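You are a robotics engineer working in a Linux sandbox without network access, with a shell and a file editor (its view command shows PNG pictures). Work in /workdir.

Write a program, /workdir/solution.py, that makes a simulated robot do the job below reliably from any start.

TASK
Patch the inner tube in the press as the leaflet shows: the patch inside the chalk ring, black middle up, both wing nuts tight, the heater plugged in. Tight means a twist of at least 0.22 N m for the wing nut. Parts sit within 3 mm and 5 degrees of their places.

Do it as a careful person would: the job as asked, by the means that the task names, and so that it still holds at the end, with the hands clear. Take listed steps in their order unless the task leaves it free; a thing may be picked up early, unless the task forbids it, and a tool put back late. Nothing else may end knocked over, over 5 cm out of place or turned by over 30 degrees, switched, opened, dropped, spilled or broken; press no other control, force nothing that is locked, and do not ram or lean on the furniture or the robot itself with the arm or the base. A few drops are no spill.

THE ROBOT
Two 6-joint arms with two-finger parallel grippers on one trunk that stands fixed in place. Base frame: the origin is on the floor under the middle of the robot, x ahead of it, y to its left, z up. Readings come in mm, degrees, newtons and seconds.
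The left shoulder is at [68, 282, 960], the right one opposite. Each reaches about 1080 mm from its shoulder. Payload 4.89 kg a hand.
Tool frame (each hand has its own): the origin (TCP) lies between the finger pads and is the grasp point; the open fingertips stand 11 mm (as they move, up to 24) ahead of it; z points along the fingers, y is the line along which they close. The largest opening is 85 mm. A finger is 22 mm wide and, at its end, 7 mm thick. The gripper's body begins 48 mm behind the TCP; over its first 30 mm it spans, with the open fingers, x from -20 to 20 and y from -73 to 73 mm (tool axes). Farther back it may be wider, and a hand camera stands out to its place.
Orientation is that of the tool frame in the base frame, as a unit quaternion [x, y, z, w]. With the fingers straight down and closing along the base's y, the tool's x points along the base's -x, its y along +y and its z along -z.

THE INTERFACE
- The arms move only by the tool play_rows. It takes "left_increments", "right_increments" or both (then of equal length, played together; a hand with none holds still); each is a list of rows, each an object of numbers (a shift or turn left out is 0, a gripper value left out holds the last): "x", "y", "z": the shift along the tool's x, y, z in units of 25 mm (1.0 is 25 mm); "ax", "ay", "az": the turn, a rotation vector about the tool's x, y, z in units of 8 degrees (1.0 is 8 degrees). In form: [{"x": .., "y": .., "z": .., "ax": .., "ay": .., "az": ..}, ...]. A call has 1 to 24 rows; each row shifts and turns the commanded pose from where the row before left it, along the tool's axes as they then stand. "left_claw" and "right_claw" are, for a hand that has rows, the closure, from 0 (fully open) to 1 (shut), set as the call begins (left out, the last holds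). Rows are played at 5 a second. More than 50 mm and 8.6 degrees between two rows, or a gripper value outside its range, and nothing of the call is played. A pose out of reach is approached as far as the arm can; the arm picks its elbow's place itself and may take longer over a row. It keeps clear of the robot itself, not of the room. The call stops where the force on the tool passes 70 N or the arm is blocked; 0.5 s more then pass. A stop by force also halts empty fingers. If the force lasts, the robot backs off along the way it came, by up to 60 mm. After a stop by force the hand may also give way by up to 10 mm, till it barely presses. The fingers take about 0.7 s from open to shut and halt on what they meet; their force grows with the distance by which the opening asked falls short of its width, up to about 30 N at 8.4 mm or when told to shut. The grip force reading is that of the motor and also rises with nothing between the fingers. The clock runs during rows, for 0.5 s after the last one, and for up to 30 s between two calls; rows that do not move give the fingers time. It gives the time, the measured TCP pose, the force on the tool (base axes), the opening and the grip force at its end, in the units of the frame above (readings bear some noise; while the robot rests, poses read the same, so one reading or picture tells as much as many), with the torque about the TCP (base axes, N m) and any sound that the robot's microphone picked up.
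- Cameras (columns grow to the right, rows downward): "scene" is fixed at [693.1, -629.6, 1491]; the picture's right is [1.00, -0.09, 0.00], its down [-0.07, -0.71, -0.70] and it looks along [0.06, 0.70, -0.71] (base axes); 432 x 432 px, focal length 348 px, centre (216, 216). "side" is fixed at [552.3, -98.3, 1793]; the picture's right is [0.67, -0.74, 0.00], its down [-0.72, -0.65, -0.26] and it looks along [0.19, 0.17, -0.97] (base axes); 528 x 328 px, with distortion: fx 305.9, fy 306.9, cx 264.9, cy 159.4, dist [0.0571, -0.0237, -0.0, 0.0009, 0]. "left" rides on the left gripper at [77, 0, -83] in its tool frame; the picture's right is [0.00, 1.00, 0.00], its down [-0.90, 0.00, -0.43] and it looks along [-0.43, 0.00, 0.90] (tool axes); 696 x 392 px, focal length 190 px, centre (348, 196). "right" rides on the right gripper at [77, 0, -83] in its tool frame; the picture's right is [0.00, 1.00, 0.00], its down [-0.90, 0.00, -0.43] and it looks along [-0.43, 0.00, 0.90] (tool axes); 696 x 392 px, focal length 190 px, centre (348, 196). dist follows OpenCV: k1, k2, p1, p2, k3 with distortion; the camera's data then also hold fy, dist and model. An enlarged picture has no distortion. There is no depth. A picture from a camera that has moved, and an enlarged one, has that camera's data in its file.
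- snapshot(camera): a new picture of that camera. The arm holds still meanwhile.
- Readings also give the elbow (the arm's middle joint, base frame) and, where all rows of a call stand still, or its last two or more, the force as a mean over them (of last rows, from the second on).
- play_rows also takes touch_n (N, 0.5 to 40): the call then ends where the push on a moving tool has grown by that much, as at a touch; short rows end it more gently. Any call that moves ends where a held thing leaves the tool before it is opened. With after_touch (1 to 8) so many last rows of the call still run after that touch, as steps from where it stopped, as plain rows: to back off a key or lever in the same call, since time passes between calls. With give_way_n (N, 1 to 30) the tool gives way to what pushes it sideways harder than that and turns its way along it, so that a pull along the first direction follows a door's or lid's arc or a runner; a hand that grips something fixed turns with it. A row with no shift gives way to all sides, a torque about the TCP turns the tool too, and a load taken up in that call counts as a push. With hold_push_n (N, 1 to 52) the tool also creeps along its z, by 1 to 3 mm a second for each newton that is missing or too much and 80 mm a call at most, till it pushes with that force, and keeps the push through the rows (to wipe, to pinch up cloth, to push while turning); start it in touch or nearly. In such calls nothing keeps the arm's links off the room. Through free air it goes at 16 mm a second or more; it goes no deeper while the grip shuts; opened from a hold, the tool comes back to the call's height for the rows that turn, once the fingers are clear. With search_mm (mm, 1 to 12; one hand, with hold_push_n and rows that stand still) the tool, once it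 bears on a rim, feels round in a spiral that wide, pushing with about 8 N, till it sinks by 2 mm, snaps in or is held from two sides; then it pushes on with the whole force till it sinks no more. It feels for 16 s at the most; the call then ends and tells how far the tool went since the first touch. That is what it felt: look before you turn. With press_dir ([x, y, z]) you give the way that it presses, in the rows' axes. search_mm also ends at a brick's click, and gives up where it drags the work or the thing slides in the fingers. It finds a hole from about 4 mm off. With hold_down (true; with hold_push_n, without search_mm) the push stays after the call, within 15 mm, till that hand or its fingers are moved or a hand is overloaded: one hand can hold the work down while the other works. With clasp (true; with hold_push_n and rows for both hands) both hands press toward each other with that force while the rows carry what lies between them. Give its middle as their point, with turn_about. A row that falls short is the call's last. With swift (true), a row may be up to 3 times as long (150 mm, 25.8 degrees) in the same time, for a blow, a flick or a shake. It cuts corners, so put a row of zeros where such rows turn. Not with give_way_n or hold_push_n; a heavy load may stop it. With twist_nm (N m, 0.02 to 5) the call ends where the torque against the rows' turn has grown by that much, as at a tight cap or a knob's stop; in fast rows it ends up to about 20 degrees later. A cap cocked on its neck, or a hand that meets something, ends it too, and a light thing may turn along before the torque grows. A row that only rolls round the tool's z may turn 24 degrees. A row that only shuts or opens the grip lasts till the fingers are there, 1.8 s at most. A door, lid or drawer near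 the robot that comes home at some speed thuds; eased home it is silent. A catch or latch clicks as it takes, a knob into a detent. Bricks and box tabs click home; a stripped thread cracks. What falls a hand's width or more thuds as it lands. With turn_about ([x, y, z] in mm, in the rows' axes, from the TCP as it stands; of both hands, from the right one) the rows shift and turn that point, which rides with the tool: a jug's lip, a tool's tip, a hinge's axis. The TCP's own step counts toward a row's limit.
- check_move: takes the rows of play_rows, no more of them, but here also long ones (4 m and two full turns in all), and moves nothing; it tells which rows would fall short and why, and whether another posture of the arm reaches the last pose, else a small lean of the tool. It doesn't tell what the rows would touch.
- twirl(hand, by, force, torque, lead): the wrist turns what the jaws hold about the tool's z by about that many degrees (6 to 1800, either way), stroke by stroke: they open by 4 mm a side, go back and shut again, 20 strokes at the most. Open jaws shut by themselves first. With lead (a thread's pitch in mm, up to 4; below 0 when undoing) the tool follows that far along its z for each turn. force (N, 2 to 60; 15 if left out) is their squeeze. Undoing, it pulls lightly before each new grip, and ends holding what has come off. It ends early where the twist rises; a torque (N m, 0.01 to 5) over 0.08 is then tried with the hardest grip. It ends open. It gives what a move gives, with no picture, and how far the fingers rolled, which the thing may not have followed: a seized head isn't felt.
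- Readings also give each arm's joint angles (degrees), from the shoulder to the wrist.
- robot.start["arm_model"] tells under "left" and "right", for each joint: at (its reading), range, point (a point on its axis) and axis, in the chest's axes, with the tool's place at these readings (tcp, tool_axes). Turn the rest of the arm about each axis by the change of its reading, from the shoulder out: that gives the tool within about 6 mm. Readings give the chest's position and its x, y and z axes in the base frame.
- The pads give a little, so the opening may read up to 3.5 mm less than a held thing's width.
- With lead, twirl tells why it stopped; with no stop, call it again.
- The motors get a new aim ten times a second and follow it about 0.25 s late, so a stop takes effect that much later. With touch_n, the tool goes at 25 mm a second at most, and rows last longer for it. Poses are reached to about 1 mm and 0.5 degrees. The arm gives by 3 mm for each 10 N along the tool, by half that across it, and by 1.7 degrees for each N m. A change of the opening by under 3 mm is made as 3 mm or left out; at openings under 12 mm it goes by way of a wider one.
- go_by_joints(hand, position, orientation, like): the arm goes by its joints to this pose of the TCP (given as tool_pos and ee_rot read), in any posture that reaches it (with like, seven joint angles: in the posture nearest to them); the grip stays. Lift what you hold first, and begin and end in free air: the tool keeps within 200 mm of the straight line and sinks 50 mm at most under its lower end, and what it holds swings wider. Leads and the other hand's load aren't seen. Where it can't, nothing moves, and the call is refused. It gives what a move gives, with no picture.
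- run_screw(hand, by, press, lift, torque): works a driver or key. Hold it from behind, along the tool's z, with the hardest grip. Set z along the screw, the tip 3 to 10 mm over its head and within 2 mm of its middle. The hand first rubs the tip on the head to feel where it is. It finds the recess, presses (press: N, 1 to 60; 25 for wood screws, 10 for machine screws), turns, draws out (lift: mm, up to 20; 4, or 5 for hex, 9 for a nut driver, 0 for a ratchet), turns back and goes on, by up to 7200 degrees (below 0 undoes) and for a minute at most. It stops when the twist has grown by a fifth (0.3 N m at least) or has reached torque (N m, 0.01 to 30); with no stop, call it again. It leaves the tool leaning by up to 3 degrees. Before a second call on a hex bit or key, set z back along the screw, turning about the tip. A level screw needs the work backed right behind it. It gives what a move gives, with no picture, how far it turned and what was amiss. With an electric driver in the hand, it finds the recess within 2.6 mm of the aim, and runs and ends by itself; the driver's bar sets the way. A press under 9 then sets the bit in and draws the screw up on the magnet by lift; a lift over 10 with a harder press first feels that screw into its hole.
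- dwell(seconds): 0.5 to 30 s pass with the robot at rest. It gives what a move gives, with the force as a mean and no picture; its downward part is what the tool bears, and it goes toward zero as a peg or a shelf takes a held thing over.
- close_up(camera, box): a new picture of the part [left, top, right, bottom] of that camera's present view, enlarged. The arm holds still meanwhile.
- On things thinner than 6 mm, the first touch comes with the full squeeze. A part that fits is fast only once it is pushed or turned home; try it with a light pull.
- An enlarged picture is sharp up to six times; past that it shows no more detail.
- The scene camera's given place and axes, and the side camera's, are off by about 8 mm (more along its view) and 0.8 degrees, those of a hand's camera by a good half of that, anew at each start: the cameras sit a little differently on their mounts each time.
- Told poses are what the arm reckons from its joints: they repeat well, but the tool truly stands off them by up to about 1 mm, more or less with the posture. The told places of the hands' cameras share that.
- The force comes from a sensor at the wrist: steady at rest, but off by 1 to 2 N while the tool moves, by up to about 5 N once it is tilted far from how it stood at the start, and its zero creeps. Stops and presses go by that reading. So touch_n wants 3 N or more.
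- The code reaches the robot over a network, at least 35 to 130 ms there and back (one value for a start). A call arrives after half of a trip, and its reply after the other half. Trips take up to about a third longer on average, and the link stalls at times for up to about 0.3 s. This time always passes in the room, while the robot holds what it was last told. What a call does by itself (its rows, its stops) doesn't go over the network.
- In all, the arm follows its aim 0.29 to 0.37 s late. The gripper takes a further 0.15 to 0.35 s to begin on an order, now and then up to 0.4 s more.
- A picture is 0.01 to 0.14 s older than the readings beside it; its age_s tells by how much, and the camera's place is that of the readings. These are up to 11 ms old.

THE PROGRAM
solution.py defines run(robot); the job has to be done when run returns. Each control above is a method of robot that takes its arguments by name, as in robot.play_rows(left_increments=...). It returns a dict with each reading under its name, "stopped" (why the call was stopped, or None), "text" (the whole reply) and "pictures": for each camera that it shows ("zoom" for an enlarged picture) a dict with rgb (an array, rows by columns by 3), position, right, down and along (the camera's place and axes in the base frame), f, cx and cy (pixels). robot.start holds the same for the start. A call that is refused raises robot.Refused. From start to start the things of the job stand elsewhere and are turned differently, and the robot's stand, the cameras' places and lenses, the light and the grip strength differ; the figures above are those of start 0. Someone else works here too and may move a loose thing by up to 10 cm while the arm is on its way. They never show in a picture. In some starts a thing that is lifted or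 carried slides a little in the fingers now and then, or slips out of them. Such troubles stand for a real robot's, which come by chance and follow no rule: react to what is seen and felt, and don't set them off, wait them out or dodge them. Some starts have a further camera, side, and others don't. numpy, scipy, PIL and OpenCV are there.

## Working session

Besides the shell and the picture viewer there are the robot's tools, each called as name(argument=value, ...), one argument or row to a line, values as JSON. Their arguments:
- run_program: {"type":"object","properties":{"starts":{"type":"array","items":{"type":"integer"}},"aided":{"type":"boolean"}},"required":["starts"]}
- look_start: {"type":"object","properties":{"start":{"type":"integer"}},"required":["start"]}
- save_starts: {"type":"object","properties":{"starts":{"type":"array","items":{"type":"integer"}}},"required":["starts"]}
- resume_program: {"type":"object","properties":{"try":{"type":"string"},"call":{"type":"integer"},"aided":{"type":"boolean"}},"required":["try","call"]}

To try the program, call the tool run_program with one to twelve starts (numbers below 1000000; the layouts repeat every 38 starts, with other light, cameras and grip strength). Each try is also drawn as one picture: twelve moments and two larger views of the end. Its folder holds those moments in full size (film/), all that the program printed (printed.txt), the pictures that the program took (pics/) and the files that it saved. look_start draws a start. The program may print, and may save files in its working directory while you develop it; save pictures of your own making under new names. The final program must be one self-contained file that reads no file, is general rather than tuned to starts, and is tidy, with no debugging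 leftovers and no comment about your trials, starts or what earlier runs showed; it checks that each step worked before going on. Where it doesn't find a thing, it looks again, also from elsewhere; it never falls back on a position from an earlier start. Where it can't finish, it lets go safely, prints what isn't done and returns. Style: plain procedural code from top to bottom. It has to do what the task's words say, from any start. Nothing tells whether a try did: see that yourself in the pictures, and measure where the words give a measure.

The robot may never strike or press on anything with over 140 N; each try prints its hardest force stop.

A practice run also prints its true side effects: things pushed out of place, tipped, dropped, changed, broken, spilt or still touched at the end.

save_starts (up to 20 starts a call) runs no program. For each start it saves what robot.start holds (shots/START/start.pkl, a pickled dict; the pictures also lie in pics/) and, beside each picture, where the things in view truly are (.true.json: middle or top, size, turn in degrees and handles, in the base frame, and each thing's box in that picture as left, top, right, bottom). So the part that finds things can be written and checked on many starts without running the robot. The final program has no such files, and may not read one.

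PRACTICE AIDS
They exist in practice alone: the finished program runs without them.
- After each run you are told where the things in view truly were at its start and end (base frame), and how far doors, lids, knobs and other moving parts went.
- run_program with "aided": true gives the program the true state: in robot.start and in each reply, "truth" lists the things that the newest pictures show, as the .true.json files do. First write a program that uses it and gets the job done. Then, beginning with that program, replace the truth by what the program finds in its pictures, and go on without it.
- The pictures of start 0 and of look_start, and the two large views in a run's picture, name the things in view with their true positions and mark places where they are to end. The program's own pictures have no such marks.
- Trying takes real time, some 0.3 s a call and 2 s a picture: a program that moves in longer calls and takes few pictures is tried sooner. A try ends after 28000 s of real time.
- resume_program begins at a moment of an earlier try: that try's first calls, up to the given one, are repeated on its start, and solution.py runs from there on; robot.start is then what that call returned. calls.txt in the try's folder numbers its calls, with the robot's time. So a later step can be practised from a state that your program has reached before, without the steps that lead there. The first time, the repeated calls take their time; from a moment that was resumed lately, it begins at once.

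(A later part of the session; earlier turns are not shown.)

```bash
cd /workdir && ls && wc -l p1_core.py p2_press.py p3_parts.py p4_fetch.py p5_job.py
```

```text
__pycache__
_e.py
_exp.py
ba0.py
base.py
build.sh
chk.py
dev.py
dsum.sh
e1.py
e10.py
e11.py
e2.py
e3.py
e4.py
e5.py
e6.py
e7.py
e8.py
e9.py
ed.py
exp.py
final_v10.py
final_v7.py
final_v8.py
final_v9.py
lg.sh
lint.py
m1.png
m2.png
m3.png
m_197.png
m_faces.png
m_orange.png
m_plate_faces.png
mk5.sh
mkexp.sh
mkmulti.py
montage.py
old
p1_core.py
p2_press.py
p3_parts.py
p4_fetch.py
p5_job.py
pics
psum.py
runs
rv.py
shots
solution.py
start0
state_155.pkl
state_197.pkl
state_214.pkl
state_224.pkl
t_214.py
t_all.py
t_bias.py
t_bias2.py
t_cal.py
t_cal2.py
t_cal3.py
t_corner.py
t_corner2.py
t_dim.py
t_fb.py
t_fit.py
t_fit2.py
t_grasp.py
t_held.py
t_hid.py
t_hid2.py
t_hid3.py
t_lay.py
t_lvl.py
t_lvl2.py
t_map.py
t_orange.py
t_patch.py
t_plate.py
t_plate2.py
t_rad.py
t_raised.py
t_replay.py
t_state.py
t_sv.py
t_sv2.py
t_tube.py
tools.py
x_corner.py
x_drop.py
x_drop2.py
x_drop3.py
x_drop4.py
x_drop5.py
x_drop6.py
x_drop7.py
x_drop8.py
x_drop9.py
x_flip.py
x_h.py
x_n.py
x_w.py
  276 p1_core.py
  172 p2_press.py
  185 p3_parts.py
  614 p4_fetch.py
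  431 p5_job.py
 1678 total
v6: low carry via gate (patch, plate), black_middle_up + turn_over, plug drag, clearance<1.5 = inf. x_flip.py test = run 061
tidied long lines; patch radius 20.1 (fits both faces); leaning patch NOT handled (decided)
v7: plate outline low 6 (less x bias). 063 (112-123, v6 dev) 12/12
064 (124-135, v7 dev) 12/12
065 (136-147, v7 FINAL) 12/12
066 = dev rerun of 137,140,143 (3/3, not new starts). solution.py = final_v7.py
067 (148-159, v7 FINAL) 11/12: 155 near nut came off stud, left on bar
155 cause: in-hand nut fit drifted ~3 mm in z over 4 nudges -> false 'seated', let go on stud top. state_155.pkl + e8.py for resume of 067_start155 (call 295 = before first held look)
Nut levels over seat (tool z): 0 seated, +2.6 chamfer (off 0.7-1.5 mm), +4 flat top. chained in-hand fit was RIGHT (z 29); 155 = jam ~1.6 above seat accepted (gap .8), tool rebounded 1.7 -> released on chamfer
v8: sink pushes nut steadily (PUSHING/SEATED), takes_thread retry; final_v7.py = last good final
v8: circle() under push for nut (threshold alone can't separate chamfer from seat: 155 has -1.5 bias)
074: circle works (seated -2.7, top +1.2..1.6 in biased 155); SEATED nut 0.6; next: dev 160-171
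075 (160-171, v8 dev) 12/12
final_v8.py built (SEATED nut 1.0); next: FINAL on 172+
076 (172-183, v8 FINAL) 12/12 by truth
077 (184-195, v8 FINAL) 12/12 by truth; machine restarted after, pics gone
```

```bash
cd /workdir && cat p4_fetch.py
```

```text
# ---------------------------------------------------------------- finding and taking a part

# width between the fingers, opening asked to hold it, height of the fingertips over its underside
GRIPS = {"patch": (40.0, 37.0, -1.0), "plate": (54.0, 46.0, 1.5), "block": (54.0, 0.0, 6.0),
         "bar": (38.0, 0.0, 2.0), "fallen bar": (10.0, 0.0, 22.0), "nut": (17.0, 0.0, 3.0),
         "fallen nut": (38.0, 0.0, 1.5), "plug": (18.0, 0.0, 1.5), "socket": (22.0, 0.0, 30.0)}
SEATS = {"patch": 0.0, "plate": 3.0, "block": 11.0, "bar": 37.0}
BAR_TOP = 47.0
SOCKET_TOP = 55.0
REST_HEIGHT = 20.0
TABLE = np.array([[-216.0, -398.0], [240.0, 470.0]])
SHELF = 250.0  # how far beyond the ring the shelf over the table begins
HIDING_PLACES = ((15.0, 190.0), (15.0, -190.0), (100.0, 270.0), (100.0, -270.0))
# the turns of the hand from the part's own yaw, and the pitches, with which it can be gripped
TURNS = {"patch": range(0, 360, 15), "plate": range(0, 360, 15),
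         "block": (0, 180), "bar": (0, 180), "fallen bar": (0, 180),
         "nut": (*range(-45, 46, 15), *range(135, 226, 15)), "fallen nut": (170, 180, 190),
         "plug": range(156, 205, 8)}
PITCHES = {"plug": (-55, -45), "fallen nut": (0, -15, 15)}
DRAGGING = {"nut": 5.5, "fallen nut": 5.5, "plug": 15.0}  # cost of first dragging a part clear of the press
WING_PLAY = 33.0  # degrees that a nut can turn between the pads till its wings meet them
SURE_ENOUGH = 0.47
ON_TABLE = vec(10, 10, 0.01, 0.01, 0.01, 15)


def press_boxes():
    """What stands on the press by now, as boxes (middle x, half x, half y, top) from the ring's middle."""
    boxes = [(0, 36, 90, 3), (0, 24, 125, 0)] + [(end * STUD_SPAN, 5, 5, STUD_TOP) for end in (-1, 1)]
    if "block" in state["done"]:
        boxes += [(0, 30, 27, 37), (0, 68, 19, BAR_TOP), (0, 11, 11, SOCKET_TOP)]
    return boxes + [(nut["end"] * STUD_SPAN, 20, 20, 76) for nut in state["nuts"]]


def table_in(hand, view):
    """The picture with the press and the tube marked as hiding the table."""
    press = [box_corners((middle - half_x, middle + half_x), (-half_y, half_y), (-20, top))
             for middle, half_x, half_y, top in press_boxes()]
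    wall_points = TUBE_RADIUS * ring_points(1.0, 16)
    hoops = [vec(*np.where(spoke[:2] > 0, TUBE_CORE[1], TUBE_CORE[0]), TUBE_RADIUS - RING_HEIGHT)
             + spoke * (TUBE_BEND + wall_points[:, :1]) + UP * wall_points[:, 1:2]
             for spoke in ring_points(1.0, 60, 3, 363)]
    tube = [np.r_[hoops[k - 1], hoops[k]] for k in range(len(hoops))]
    return hiding(view, [on_press(hand) + corners @ press_frame(hand).T for corners in press + tube])


def sightings(kind, hand, view, middle, half, grain, most):
    """The part in any of the ways it may lie within the table's bounds, as (score, shape, place, yaw)."""
    ways = [(shape, 0.0) for shape in OUTLINES if shape.endswith(kind)] + [(kind, REST_HEIGHT)] * (kind == "patch")
    found = []
    for shape, level in ways:
        low, high = (np.clip(middle[:2] + s * half, *(state["ring"][:2] + TABLE)) for s in (-1, 1))
        area = vec(*(low + high) / 2, table_height(hand) + level), np.maximum((high - low) / 2, 20)
        found += [(score, shape, place, yaw) for score, place, yaw in candidates(shape, view, *area, grain, most)]
    return found


def likely_places(kind, wanted):
    """Where the survey pictures show something like the part; likely ones in reach of the wanted hand come first."""
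    def rank(sighting):
        return -sighting[0] - 0.15 * (spare_reach(wanted, sighting[2] + UP * 70, FINGERS_DOWN) > 12)

    found, places, grain = [], [], 2.5 if kind in ("block", "bar") else 1.5
    for hand, view in zip(HANDS, state["survey"]):
        found += sightings(kind, hand, table_in(hand, view), state["ring"], 500, grain, 4)
    for _, _, place, _ in sorted(found, key=rank):
        if all(np.linalg.norm((place - old)[:2]) > 25 for old in places + state["emptied"].get(kind, [])):
            places.append(place)
            note("likely", kind, place)
    return places[:3]


def finger_reach(opening):
    """How far the fingertips stand ahead of the TCP."""
    return float(np.interp(opening, (0, 18, 40, 55, 85), (23.8, 24.1, 22.3, 20.0, 10.8)))


def grasp_pose(kind, place, yaw, pitch):
    """The tool's pose to take a part that lies at place, tipped by pitch about the line along which it closes."""
    span, _, height = GRIPS[kind]
    axes = attitude(yaw, pitch * heading(yaw)[:2])
    along = max(pitch, 0) / 4.5 - 7.0 if kind == "fallen nut" else pitch / 9.0
    tips = place + UP * (height + 11.0 * abs(np.sin(np.radians(pitch)))) + heading(yaw) * along
    return tips - axes[:, 2] * finger_reach(span), axes


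def pitch_needed(hand, kind):
    """How far this hand has to be tipped in order to bring the part over its goal on the press."""
    over_studs = on_press(hand, state["goal"][0], 0.0, STUD_TOP + 8)
    return next((p for p in range(30) if spare_reach(hand, *grasp_pose(kind, over_studs, 0.0, p)) > 3), 30)


def hand_for(kind, place, wanted):
    """The hand that reaches the part and then the press with the least tipping; wanted wins a tie."""
    def cost(hand):
        short = 12.0 - spare_reach(hand, vec(*place[:2], place[2] + 70), FINGERS_DOWN)
        return 5 * max(short, 0.0) + pitch_needed(hand, kind) + 0.5 * (hand != wanted)

    return wanted if kind == "plug" else min(HANDS, key=cost)


def pin_yaw(view, place, yaw):
    """Of the plug's two ends, the one without the yellow cord."""
    yellow = paint("plug", view["rgb"]) * ramp(view["rgb"][..., 1] - view["rgb"][..., 2], 0.1, 0.3)
    amounts = [sample(yellow, project(view, place + UP * 6 + np.array(
        [ring_points(r, 12, end - 25, end + 25) for r in range(28, 48, 2)]))).mean() for end in (yaw, yaw + 180)]
    return yaw + 180 * (amounts[0] > amounts[1])


def right_size(view, place):
    """Whether the patch looks as large as it would at this height; that tells its rest from the table."""
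    fitted = fit("patch", view, place, np.eye(3), vec(20, 20, 30, 0.01, 0.01, 0.01))[1]
    return abs(fitted[2] - place[2]) < REST_HEIGHT / 2


def inspect(hand, kind, near):
    """Look closely around a place, from both sides if it is by the tube.

    Returns how sure the best find is, the shape that the part shows, its place, its yaw and the picture.
    """
    park(other(hand))
    (off, outward), found = off_tube(hand, near), []
    for facing in (0.0, 0.9 * bearing(outward)) if abs(off) < 30 else (0.0,):
        travel(hand, *drawn_in(hand, vec(*near[:2], table_height(hand) + 170), attitude(facing)), opening=85.0, rest=2)
        view = table_in(hand, look(hand, near + ring_points(135.0, 8)))
        for score, shape, place, yaw in sightings(kind, hand, view, near, 160, 1.5 if kind in SEATS else 1.0, 3):
            for across in (0, 90) if kind == "plug" else (0,):
                quality, fitted, axes = fit(shape, view, place, turn(UP * (yaw + across)), ON_TABLE)
                quality *= kind != "patch" or right_size(view, fitted)
                found.append(((score + quality) / 2, shape, fitted, bearing(axes[:, 0]), view))
        disc = orange_disc(view, near) if kind == "patch" else None
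        if disc is not None:
            found.append((SURE_ENOUGH + 0.01, "stray patch", *disc[:2], view))
        if kind == "bar" and max(f[0] for f in found) < 0.6:
            quality, place, axes = raised_bar(view, vec(*near[:2], table_height(hand)))
            if place[2] > table_height(hand) + 5:
                found.append((quality - 0.1, "stray bar", place, bearing(axes[:, 0]), view))
    note("inspect", hand, [f[:4] for f in sorted(found, key=lambda f: -f[0])[:2]])
    sure, shape, place, yaw, view = max(found, key=lambda f: f[0] - np.linalg.norm((f[2] - near)[:2]) / 2000)
    return sure, shape, place, pin_yaw(view, place, yaw) if kind == "plug" else yaw, view


def find(kind, wanted, near):
    """Where the part lies: (hand, shape, place, yaw, picture). Looks near first, then all over the table."""
    least = SURE_ENOUGH - 0.08 * (kind == "plate")
    for offset in (None,) + SURVEY_OFFSETS:
        if offset is not None:
            survey(offset)
        under_tube = [on_press(wanted, x, y, -RING_HEIGHT) for x, y in HIDING_PLACES if offset == SURVEY_OFFSETS[0]]
        for guess in near + likely_places(kind, wanted) + under_tube:
            for _ in range(2):
                hand = hand_for(kind, guess, wanted)
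                sure, shape, place, yaw, view = inspect(hand, kind, guess)
                state["emptied"].setdefault(kind, []).append(place if sure > least else guess)
                if sure < least:
                    break
                if hand == hand_for(kind, place, wanted) and np.linalg.norm((place - guess)[:2]) < 120:
                    return hand, shape, place, yaw, view
                guess = place
        near = []
    raise Trouble(f"the {kind} was not found")


def clearance(hand, at, axes, opening):
    """The room between the hand and the press or the shelf, and between the gripper's body and the tube."""
    profile = [(opening / 2 + y, z) for y, z in ((0, 22), (8, 22), (12, 0), (20, -12))]
    profile += [(45, -20), (55, -25), (62, -35)]
    fingers = np.concatenate([box_corners((-11, 0, 11), (-y, y), (z,)) for y, z in profile]) @ axes.T + at
    body = np.r_[box_corners(range(-20, 21, 10), np.linspace(-73, 73, 19), (-48, -70)),
                 box_corners(range(-38, 106, 11), range(-33, 34, 11), (-78,))] @ axes.T + at
    points = (np.r_[fingers, body] - on_press(hand)) @ press_frame(hand)
    outside = [np.maximum(np.abs(points - (middle, 0, -100)) - (half_x, half_y, top + 100), 0)
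               for middle, half_x, half_y, top in press_boxes()]
    over_tube = np.maximum(body[:, 2] - table_height(hand) - TUBE_RADIUS, 0)
    to_tube = np.hypot(off_tube(hand, body)[0], over_tube).min() - TUBE_RADIUS
    return min(np.linalg.norm(outside, axis=-1).min(), to_tube, SHELF - points[:, 0].max())


def tube_overlap(hand, place, points):
    """By how much points come too near the tube, or reach past it, as seen from a part at place."""
    off = off_tube(hand, points)[0] * np.sign(off_tube(hand, place)[0])
    return max(TUBE_RADIUS + 10.0 - off.min(), 0.0)


def finger_corners(at, axes, opening):
    return at + box_corners((-11, 11), (-opening / 2 - 12, 0, opening / 2 + 12), (11,)) @ axes.T


def clutter(view):
    """How much each pixel differs from the bare table: coloured or bright things stand in the fingers' way."""
    high, low = view["rgb"].max(2), view["rgb"].min(2)
    odd = np.maximum(ramp((high - low) / (high + 0.15), 0.12, 0.22), ramp(low, 1.5, 1.8))
    return (odd * (1 - view["hidden"])).astype(np.float32)


def clutter_beside(kind, place, yaw, view):
    frame = turn(UP * yaw)
    return clutter(hiding(view, [place + silhouette(OUTLINES[kind], (view["place"] - place) @ frame)[0] @ frame.T]))


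def grasp_cost(hand, place, at, axes, opening):
    """How cramped or strained the hand is at a grasp of the part at place; infinite where it would hit something."""
    room, roll = clearance(hand, at, axes, opening), abs(wrist_roll(hand, at, axes))
    reach = min(spare_reach(hand, at + UP * rise, axes) for rise in (0, 50))
    if room < 1.5:
        return np.inf
    return (max(12 - room, 0) ** 2 / 5 + tube_overlap(hand, place, finger_corners(at, axes, opening)) / 4
            + 2 * max(3 - reach, 0) + roll / 300 + 50 * (roll > 170))


def misses_at(place, yaw):
    return sum(np.linalg.norm(old - place) < 8 and abs(wrap(turned - yaw, 180)) < 7 for old, turned in state["missed"])


def beside_press(hand, place):
    return over_base(hand, place + ring_points(70.0)) > 0


def best_grasp(hand, kind, place, yaw, view, slope=0.0, swung=False):
    """The grasp with the most room for the hand: (turn from the part's yaw, pitch, opening, shift along the part).

    For a small part that is beside the press or was missed, turns that only serve to drag it away count as well.
    Returns None where the hand has no room at all.
    """
    outline, busy = OUTLINES[kind], clutter_beside(kind, place, yaw, view)
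    cornered = beside_press(hand, place) or any(misses_at(place, yaw + extra) for extra in TURNS[kind])
    turns = {*TURNS[kind], *range(0, 360, 15)} if cornered and kind in DRAGGING else TURNS[kind]
    usual_pitches = PITCHES.get(kind, (pitch_needed(hand, kind), -15, 15, -28, 28))
    if kind == "fallen nut" and swung:  # a nut that a swing has not righted rests on its wing tips: swing it further
        usual_pitches = (25, 15, 0)
    options = []
    for extra, along, room in product(turns, (0, -58, 58) if kind.endswith("bar") else (0,), (14, 7)):
        between = outline[:, :2] @ turn(UP * extra)[:2, :2]
        span = max(2 * np.abs(between[np.abs(between[:, 0]) < 14, 1]).max(), GRIPS[kind][0])
        point, opening = place + (heading(yaw) * np.sqrt(1 - slope ** 2) + UP * slope) * along, span + room
        on_table = point[2] < table_height(hand) + REST_HEIGHT - 4
        beside, across = np.linspace(span / 2 + 2, opening / 2 + 10, 6), np.linspace(-13, 13, 9)
        prints, sweep = (point + box_corners(across, ys, (4,)) @ turn(UP * (yaw + extra)).T
                         for ys in (np.r_[-beside, beside], np.linspace(-1, 1, 21) * (opening / 2 + 9)))
        blocked = 30 * sample(busy, project(view, prints[None])).mean() + 3 * over_base(hand, sweep)
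        askew = (wrap(extra, 180) / 30) ** 2 * (kind not in ("patch", "plate"))
        cost, pitches = (askew, usual_pitches) if extra in TURNS[kind] else (DRAGGING[kind], (0, -15, 15))
        cost += blocked * on_table + 5 / room + 4 * misses_at(point, yaw + extra)
        cost += abs(along) / 20 + max(along * slope, 0) / 4
        for pitch in pitches:
            cramped = grasp_cost(hand, place, *grasp_pose(kind, point, yaw + extra, pitch), opening)
            options.append((cost + cramped + abs(pitch - pitches[0]) / 7, extra, pitch, opening, along))
    note("grasp", kind, sorted(options)[:3])
    return min(options)[1:] if min(options)[0] < np.inf else None


def holds(hand, kind):
    span, asked, _ = GRIPS[kind]
    return max(span - 4.5, asked + 1.2) < width(hand) < span + 2.5


def empty(hand, kind):
    return not holds(hand, kind) and width(hand) < GRIPS[kind][1] + 3


def reach_down(hand, kind, at, axes, aside):
    """Lower the open fingers to a grasp, by way of aside where the tube is in their way; False if they are held up."""
    beside_tube = np.linalg.norm(aside) > 0.5
    if beside_tube:
        move(hand, at + aside + UP * (OUTLINES[kind][:, 5].max() + 3 - GRIPS[kind][2]), axes, step=4.0, touch_n=4.0)
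        shift(hand, (at - tool(hand)[0]) * [1, 1, 0], step=2.0, rest=1, touch_n=12.0)
        shift(hand, (at - tool(hand)[0]) * UP, step=2.0, rest=1, touch_n=12.0)
    elif move(hand, at, axes, step=4.0, touch_n=4.0) and tool(hand)[0][2] > at[2] + 0.7:
        shift(hand, UP * 2, rest=1)
        move(hand, at, axes, step=2.0, touch_n=5.0)
< truncated lines 272-321 >
..., np.zeros(3)) and grip(hand, GRIPS[kind][1]) > GRIPS[kind][1] + 3:
        for leg in legs:
            shift(hand, leg, step=3.0, touch_n=25.0)
            place = place + leg
            note("dragged", tool(hand)[0] - at, width(hand), reading(hand, "wrist_force"))
    else:
        state["missed"].append((place, yaw))
    grip(hand, opening + 5)
    shift(hand, UP * 60, step=6.0)
    return place


def drag_out(hand, place):
    """Straddle the plate under the tube, slide it along to where the tube yields, and out from under it."""
    outward = off_tube(hand, place)[1]
    yaw = min(bearing(outward) + vec(-90, 90), key=lambda y: abs(wrist_roll(hand, place, attitude(y))))
    side = np.sign(place[1] - on_press(hand)[1])
    corner = on_press(hand, TUBE_CORE[0, 0], side * TUBE_CORE[1, 1], -RING_HEIGHT)
    outward = heading(side * min(abs(bearing(outward)), 150.0))
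    legs = (corner + outward * TUBE_BEND - place) * [1, 1, 0], outward * 40.0
    return drag(hand, "plate", place, yaw, 0.0, 80.0, legs)


def slide_free(hand, kind, place, yaw, view):
    """Slide a part that the fingers can't get round with their shut tips; returns where it is left.

    They press on its top, or push it by its rim if it is the patch and leans on the press's base.
    """
    def in_the_way(leg):
        path = np.concatenate([place + leg * along + ring_points(size * out, 24)
                               for along, out in product((0.33, 0.67, 1.0), repeat=2)])
        return (60 * sample(busy, project(view, path[None])).mean()
                + 3 * over_base(hand, path) + tube_overlap(hand, place, path) ** 2 / 30)

    busy, size = clutter_beside(kind, place, yaw, view), np.abs(OUTLINES[kind][:, :2]).max()
    options = []
    for leg in ring_points(55.0, 36):
        top = place - heading(yaw) * 4 * (kind == "fallen nut") + unit(leg) * 10 * (kind == "patch")
        behind = place - unit(leg) * 32 + UP * 14
        tips, gain = (behind, 25) if kind == "patch" and over_base(hand, behind) > 12 else (top, 0)
        hindered = in_the_way(leg) + 20 * misses_at(tips, bearing(leg)) - gain
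        for facing, pitch in product(range(0, 360, 90), (0, 15)):
            at, axes = grasp_pose("plate", tips, bearing(leg) + facing, pitch)
            cramped = sum(grasp_cost(hand, place, at + by, axes, 0.0) for by in (0, leg))
            options.append((hindered + cramped / 3 + pitch / 5, tips, leg, at, axes))
    cost, tips, leg, at, axes = min(options, key=lambda option: option[0])
    if cost == np.inf:
        return place
    state["missed"].append((tips, bearing(leg)))
    travel(hand, *drawn_in(hand, at + UP * 60, axes), opening=0.0, rest=2)
    move(hand, at, axes, step=2.5, touch_n=4.0)
    note("sliding", kind, leg, tips - place, cost, tool(hand)[0] - at, yaw_and_lean(axes), reading(hand, "wrist_force"))
    for _ in range(11):
        shift(hand, leg / 11, step=1.0, hold_push_n=6.0)
        note("slid", tool(hand)[0] - at, reading(hand, "wrist_force"), state["readings"]["stopped"])
        if np.linalg.norm(reading(hand, "wrist_force")[:2]) > 12:  # caught, as on a bolt's head: step over it
            shift(hand, UP * 8, rest=2)
        if np.linalg.norm(reading(hand, "wrist_force")[:2]) > 12:
            break
    shift(hand, UP * 60)
    return place + leg


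def way_out(hand, kind, place, frame, busy, view):
    """The slide over bare table that brings a part clear of the press and the tube."""
    def overlaps(points):
        return vec(over_base(hand, points), tube_overlap(hand, place, points))

    def cost(leg):
        path = footprint + leg * np.linspace(0.2, 1, 5)[:, None, None]
        return (sample(loose, project(view, path)).sum() + np.linalg.norm(leg) / 30
                + overlaps(path[-1]).sum() / 2 + np.maximum(overlaps(path) - overlaps(footprint), 0).sum()
                + max(on_press(hand, TABLE[0, 0])[0] - path[..., 0].min(), 0)
                + max(12 - spare_reach(hand, place + leg + UP * 70, FINGERS_DOWN), 0))

    xs, ys = (np.linspace(-half, half, int(half / 3) + 1) for half in OUTLINES[kind][:, :2].max(0) + (2, 11))
    footprint = place + box_corners(xs, ys, (4,)) @ frame.T
    base = on_press(hand) + box_corners(*np.outer(BASE + 3, (-1, 1)), (-RING_HEIGHT, BOLTS[0, 2]))
    loose = np.maximum(busy - hiding(view, [base])["hidden"] - 0.3, 0)
    leg = min(np.concatenate([ring_points(length, 24) for length in (25.0, 50.0, 75.0, 100.0)]), key=cost)
    note("way out", kind, leg, cost(leg))
    return leg + UP


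def drag_by_socket(hand, place, yaw, view):
    """Take the block by its socket and slide it to where its sides are free; returns where it is left."""
    leg = way_out(hand, "block", place, turn(UP * yaw), clutter_beside("block", place, yaw, view), view)
    facing, pitch = min(product(range(0, 360, 30), (0, 15)), key=lambda option: option[1] / 7 + sum(
        grasp_cost(hand, place, *grasp_pose("socket", place + by, *option), 40.0) for by in (0, leg)))
    return drag(hand, "socket", place, facing, pitch, 40.0, [leg])


def tool_for(held, place, frame):
    """The tool's pose that puts the held part at place with the axes frame."""
    axes = frame @ held[1].T
    return place - axes @ held[0], axes


def carry(hand, place, axes):
    """Bring the held part low over the table to the press, then in between the studs or else over them.

    Returns why the arm stopped early, or None.
    """
    here, now = tool(hand)
    lifted, away = here + UP * 55, (here - state["ring"]) * [1, 1, 0]
    stops = [drawn_in(hand, lifted, now)]
    gate = place + vec(-25.0, np.copysign(80.0, away[1]), 0.0)
    if place[2] < on_press(hand, z=STUD_TOP)[2] and spare_reach(hand, gate, axes) > 1.5:
        if abs(away[1]) < 80:
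            stops.append(drawn_in(hand, vec(lifted[0], gate[1], lifted[2]), now))
        return follow(hand, stops + [(gate, axes), (place, axes)], step=25.0)
    if np.linalg.norm(away) > 190:
        stops.append(drawn_in(hand, lifted - away + unit(away) * 170, now))
    return follow(hand, stops, step=25.0) or travel(hand, place, axes, step=25.0)


def below(hand):
    return vec(*tool(hand)[0][:2], table_height(hand))


def held_pose(hand, kind, held):
    """The part's pose in the tool frame as the hand's camera shows it; it may have slid or tipped."""
    at, axes = tool(hand)
    place, frame = at + axes @ held[0], axes @ held[1]
    view = look(hand, place + np.c_[OUTLINES[kind][:, :2] * 1.4, OUTLINES[kind][:, 5]] @ frame.T)
    pads, best = at + axes[:, 2] * (finger_reach(width(hand)) - 3), (0.3, place, frame)
    for pitch in (0, -12, 12, -25, 25):
        tipped = turn(axes[:, 1] * pitch)
        found = fit(kind, view, pads + tipped @ (place - pads), tipped @ frame,
                    vec(6, 1, 0.05 if kind == "patch" else 1.5, 1, 10, 10 if kind == "nut" else 1.5))
        best = found if found[0] > best[0] + 0.05 else best
    note("held", kind, best[0], width(hand), frame.T @ (best[1] - place), Rot.from_matrix(frame.T @ best[2]).as_rotvec(degrees=True))
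    return axes.T @ (best[1] - at), axes.T @ best[2]


def free_spot(hand, wanted):
    """A bare place on the table before the press that both these hands reach, with room on this hand's side."""
    def cost(spot):
        room = spot + np.array([[(x, SIDE[hand] * y, 0) for x in range(-55, 56, 5)] for y in range(-50, 150, 5)])
        return (sum(sample(clutter(view), project(view, room)).mean() for view in state["survey"])
                + sum(max(30 - spare_reach(h, spot + UP * 70, FINGERS_DOWN), 0) for h in (hand, wanted))
                + np.linalg.norm(spot - state["ring"]) / 20000)

    return min((on_press(hand, -155, y, -RING_HEIGHT) for y in range(-300, 301, 20)), key=cost)


def set_down(hand, place, axes):
    """Bring the tool over a pose on the table, lower it till it touches, and let go."""
    if not travel(hand, *drawn_in(hand, place + UP * 45, axes), step=25.0):
        move(hand, place - UP * 8, axes, step=4.0, touch_n=4.0)
    grip(hand, width(hand) + 16)
    shift(hand, UP * 45)


def put_back(hand, held):
    set_down(hand, *tool_for(held, *state["taken from"]))
    return state["taken from"][0]


def lift_off(hand, kind, point, yaw, pitch, opening, from_spot, aside=0.0):
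    """Grip a part by touch where it leans or lodges, and set it on bare table; returns that spot, or None.

    The fingers come down aside of it by so much along their breadth, and then feel their way in.
    """
    (at, axes), offset = grasp_pose(kind, point, yaw, pitch), heading(yaw) * aside
    travel(hand, *drawn_in(hand, at + offset + UP * 45, axes), opening=opening, rest=2)
    move(hand, at + offset - UP * 9, axes, step=4.0, touch_n=4.0)
    if aside:
        shift(hand, -offset, step=1.5, touch_n=6.0)
    grip(hand, GRIPS[kind][1])
    note("stray gripped", kind, yaw, pitch, aside, tool(hand)[0] - at, width(hand))
    shift(hand, UP * 5 + offset / 3, rest=1)
    if shift(hand, UP * 40, step=5.0, rest=1, touch_n=12.0) or not holds(hand, kind):
        note("not lifted", state["readings"]["stopped"], width(hand), reading(hand, "wrist_force"))
        state["missed"].append((point, yaw))
        grip(hand, opening)
        return None
    spot = free_spot(hand, hand)
    set_down(hand, *grasp_pose(kind, spot + from_spot, yaw, pitch))
    return spot


def lay_patch_flat(hand, near):
    """Take the patch from where it leans or lodges, by its level diameter, to bare table; returns where it is left."""
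    def cost(yaw, pitch, aside):
        at, axes = grasp_pose("patch", place + heading(yaw) * aside, yaw, pitch)
        askew = (span - breadth) * np.sin(np.radians(yaw - slope)) ** 2
        return (min(grasp_cost(hand, place, at, axes, span + 10), 99) + 3 * askew
                + abs(pitch) / 7 + abs(aside) / 3 + 4 * misses_at(place, yaw))

    span, eye = GRIPS["patch"][0], vec(*near[:2], table_height(hand) + 240)
    travel(hand, *drawn_in(hand, eye - FINGERS_DOWN @ state["camera"][hand]["place"], FINGERS_DOWN), rest=2)
    view = table_in(hand, look(hand, near + ring_points(95.0, 8)))
    disc = orange_disc(view, near)
    note("stray", disc)
    if disc is None:
        return near
    place, slope, breadth = disc
    options = product(range(0, 360, 10), (0, -15, 15), (0, -10, 10, -20, 20))
    yaw, pitch, aside = min(options, key=lambda option: cost(*option))
    spot = lift_off(hand, "patch", place, yaw, pitch, span + 10, np.zeros(3), aside)
    return slide_free(hand, "patch", vec(*place[:2], table_height(hand)), 0.0, view) if spot is None else spot


def lay_bar_flat(hand, near, view):
    """Take the bar from what it rests on to bare table; returns where it is left."""
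    _, place, frame = raised_bar(view, vec(*near[:2], table_height(hand)))
    yaw, slope = bearing(frame[:, 0]), frame[2, 0]
    grasp = best_grasp(hand, "bar", place, yaw, view, slope)
    if grasp is None:
        raise Trouble("the bar rests where the hand has no room")
    extra, pitch, opening, along = grasp
    from_spot = frame[:, 0] * along + vec(0, 25 * SIDE[hand], OUTLINES["bar"][:, 0].max() * abs(slope))
    spot = lift_off(hand, "bar", place + frame[:, 0] * along, yaw + extra, pitch, opening, from_spot)
    return place if spot is None else spot


def swing_over(hand, held):
    """Swing the held part up by most of a quarter turn and let it settle on a free spot; this rights a fallen nut."""
    spot, toward = free_spot(hand, hand), -90.0 * SIDE[hand]
    axes = attitude(toward + 180, 62.0 * heading(toward)[:2])
    set_down(hand, spot + UP * 13 - axes @ held[0], axes)
    return spot


def tip_over(hand):
    """Let go of the bar that stands on its edge, and push it over with a finger, away from the tube."""
    (off, outward), across = off_tube(hand, below(hand)), tool(hand)[1][:, 1]
    grip(hand, 50.0)
    shift(hand, across * np.copysign(45.0, off * across @ outward), step=5.0, touch_n=10.0)
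    shift(hand, UP * 45)
    return below(hand)


def make_room(hand, shape, place, yaw, view):
    """Move a part that can't be taken as it lies; returns where it is left."""
    if shape.endswith("patch"):
        return lay_patch_flat(hand, place)
    if shape == "block":
        return drag_by_socket(hand, place, yaw, view)
    if shape == "stray bar":
        return lay_bar_flat(hand, place, view)
    if shape.endswith("bar"):
        raise Trouble("the bar lies where the hand has no room")
    return slide_free(hand, shape, place, yaw, view)


def fetch(kind, wanted, goal, near, frame=np.eye(3)):
    """Find the part, take it and bring it to a goal given from the ring's middle.

    A part that could only be taken awkwardly, or by the wrong hand, is first moved to a better place.
    Returns the hand, and the part's pose in the tool frame or None if it slips out on the way.
    """
    state["goal"], misses, swung = goal, [], False
    for _ in range(30):
        hand, shape, place, yaw, view = find(kind, wanted, near)
        off, outward = off_tube(hand, place)
        if kind == "plate" and abs(off) < 16:
            near = [drag_out(hand, place)]
            continue
        grasp, swung = best_grasp(hand, shape, place, yaw, view, swung=swung) if shape in GRIPS else None, False
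        if grasp is None or kind != "bar" and sum(np.linalg.norm((old - place)[:2]) < 10 for old in misses) > 1:
            near, misses = [make_room(hand, shape, place, yaw, view)], []
            continue
        extra, pitch, opening, along = grasp
        if extra not in TURNS[shape]:
            away = unit((place - on_press(hand)) * [1, 1, 0] if beside_press(hand, place) else off * outward)
            near = [drag(hand, shape, place, yaw + extra, pitch, opening, [away * 45 + UP * 1.5])]
            misses.append(place)
            continue
        held = take(hand, shape, place, yaw, extra, pitch, opening, along)
        if held is None:
            near, misses = [place], misses + [place]
        elif along:
            leg = way_out(hand, "bar", *state["taken from"], clutter_beside(shape, place, yaw, view), view)
            shift(hand, leg, step=5.0, touch_n=25.0)
            grip(hand, opening + 7)
            shift(hand, UP * 50)
            near = [state["taken from"][0] + leg]
        elif shape == "fallen nut":
            near, swung = [swing_over(hand, held)], True
        elif shape == "fallen bar":
            near = [tip_over(hand)]
        elif hand != wanted and kind == "nut" or kind != "plug" and not pitch_needed(hand, kind) <= pitch <= 15:
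            near = [free_spot(hand, other(hand))]
            set_down(hand, *tool_for(held, near[0], state["taken from"][1]))
        else:
            stopped = carry(hand, *tool_for(held, on_press(hand, *goal), press_frame(hand) @ frame))
            if empty(hand, kind):
                return hand, None
            if holds(hand, kind) and not stopped:
                return hand, held
            near = [put_back(hand, held)]
    raise Trouble(f"the {kind} could not be picked up")
```

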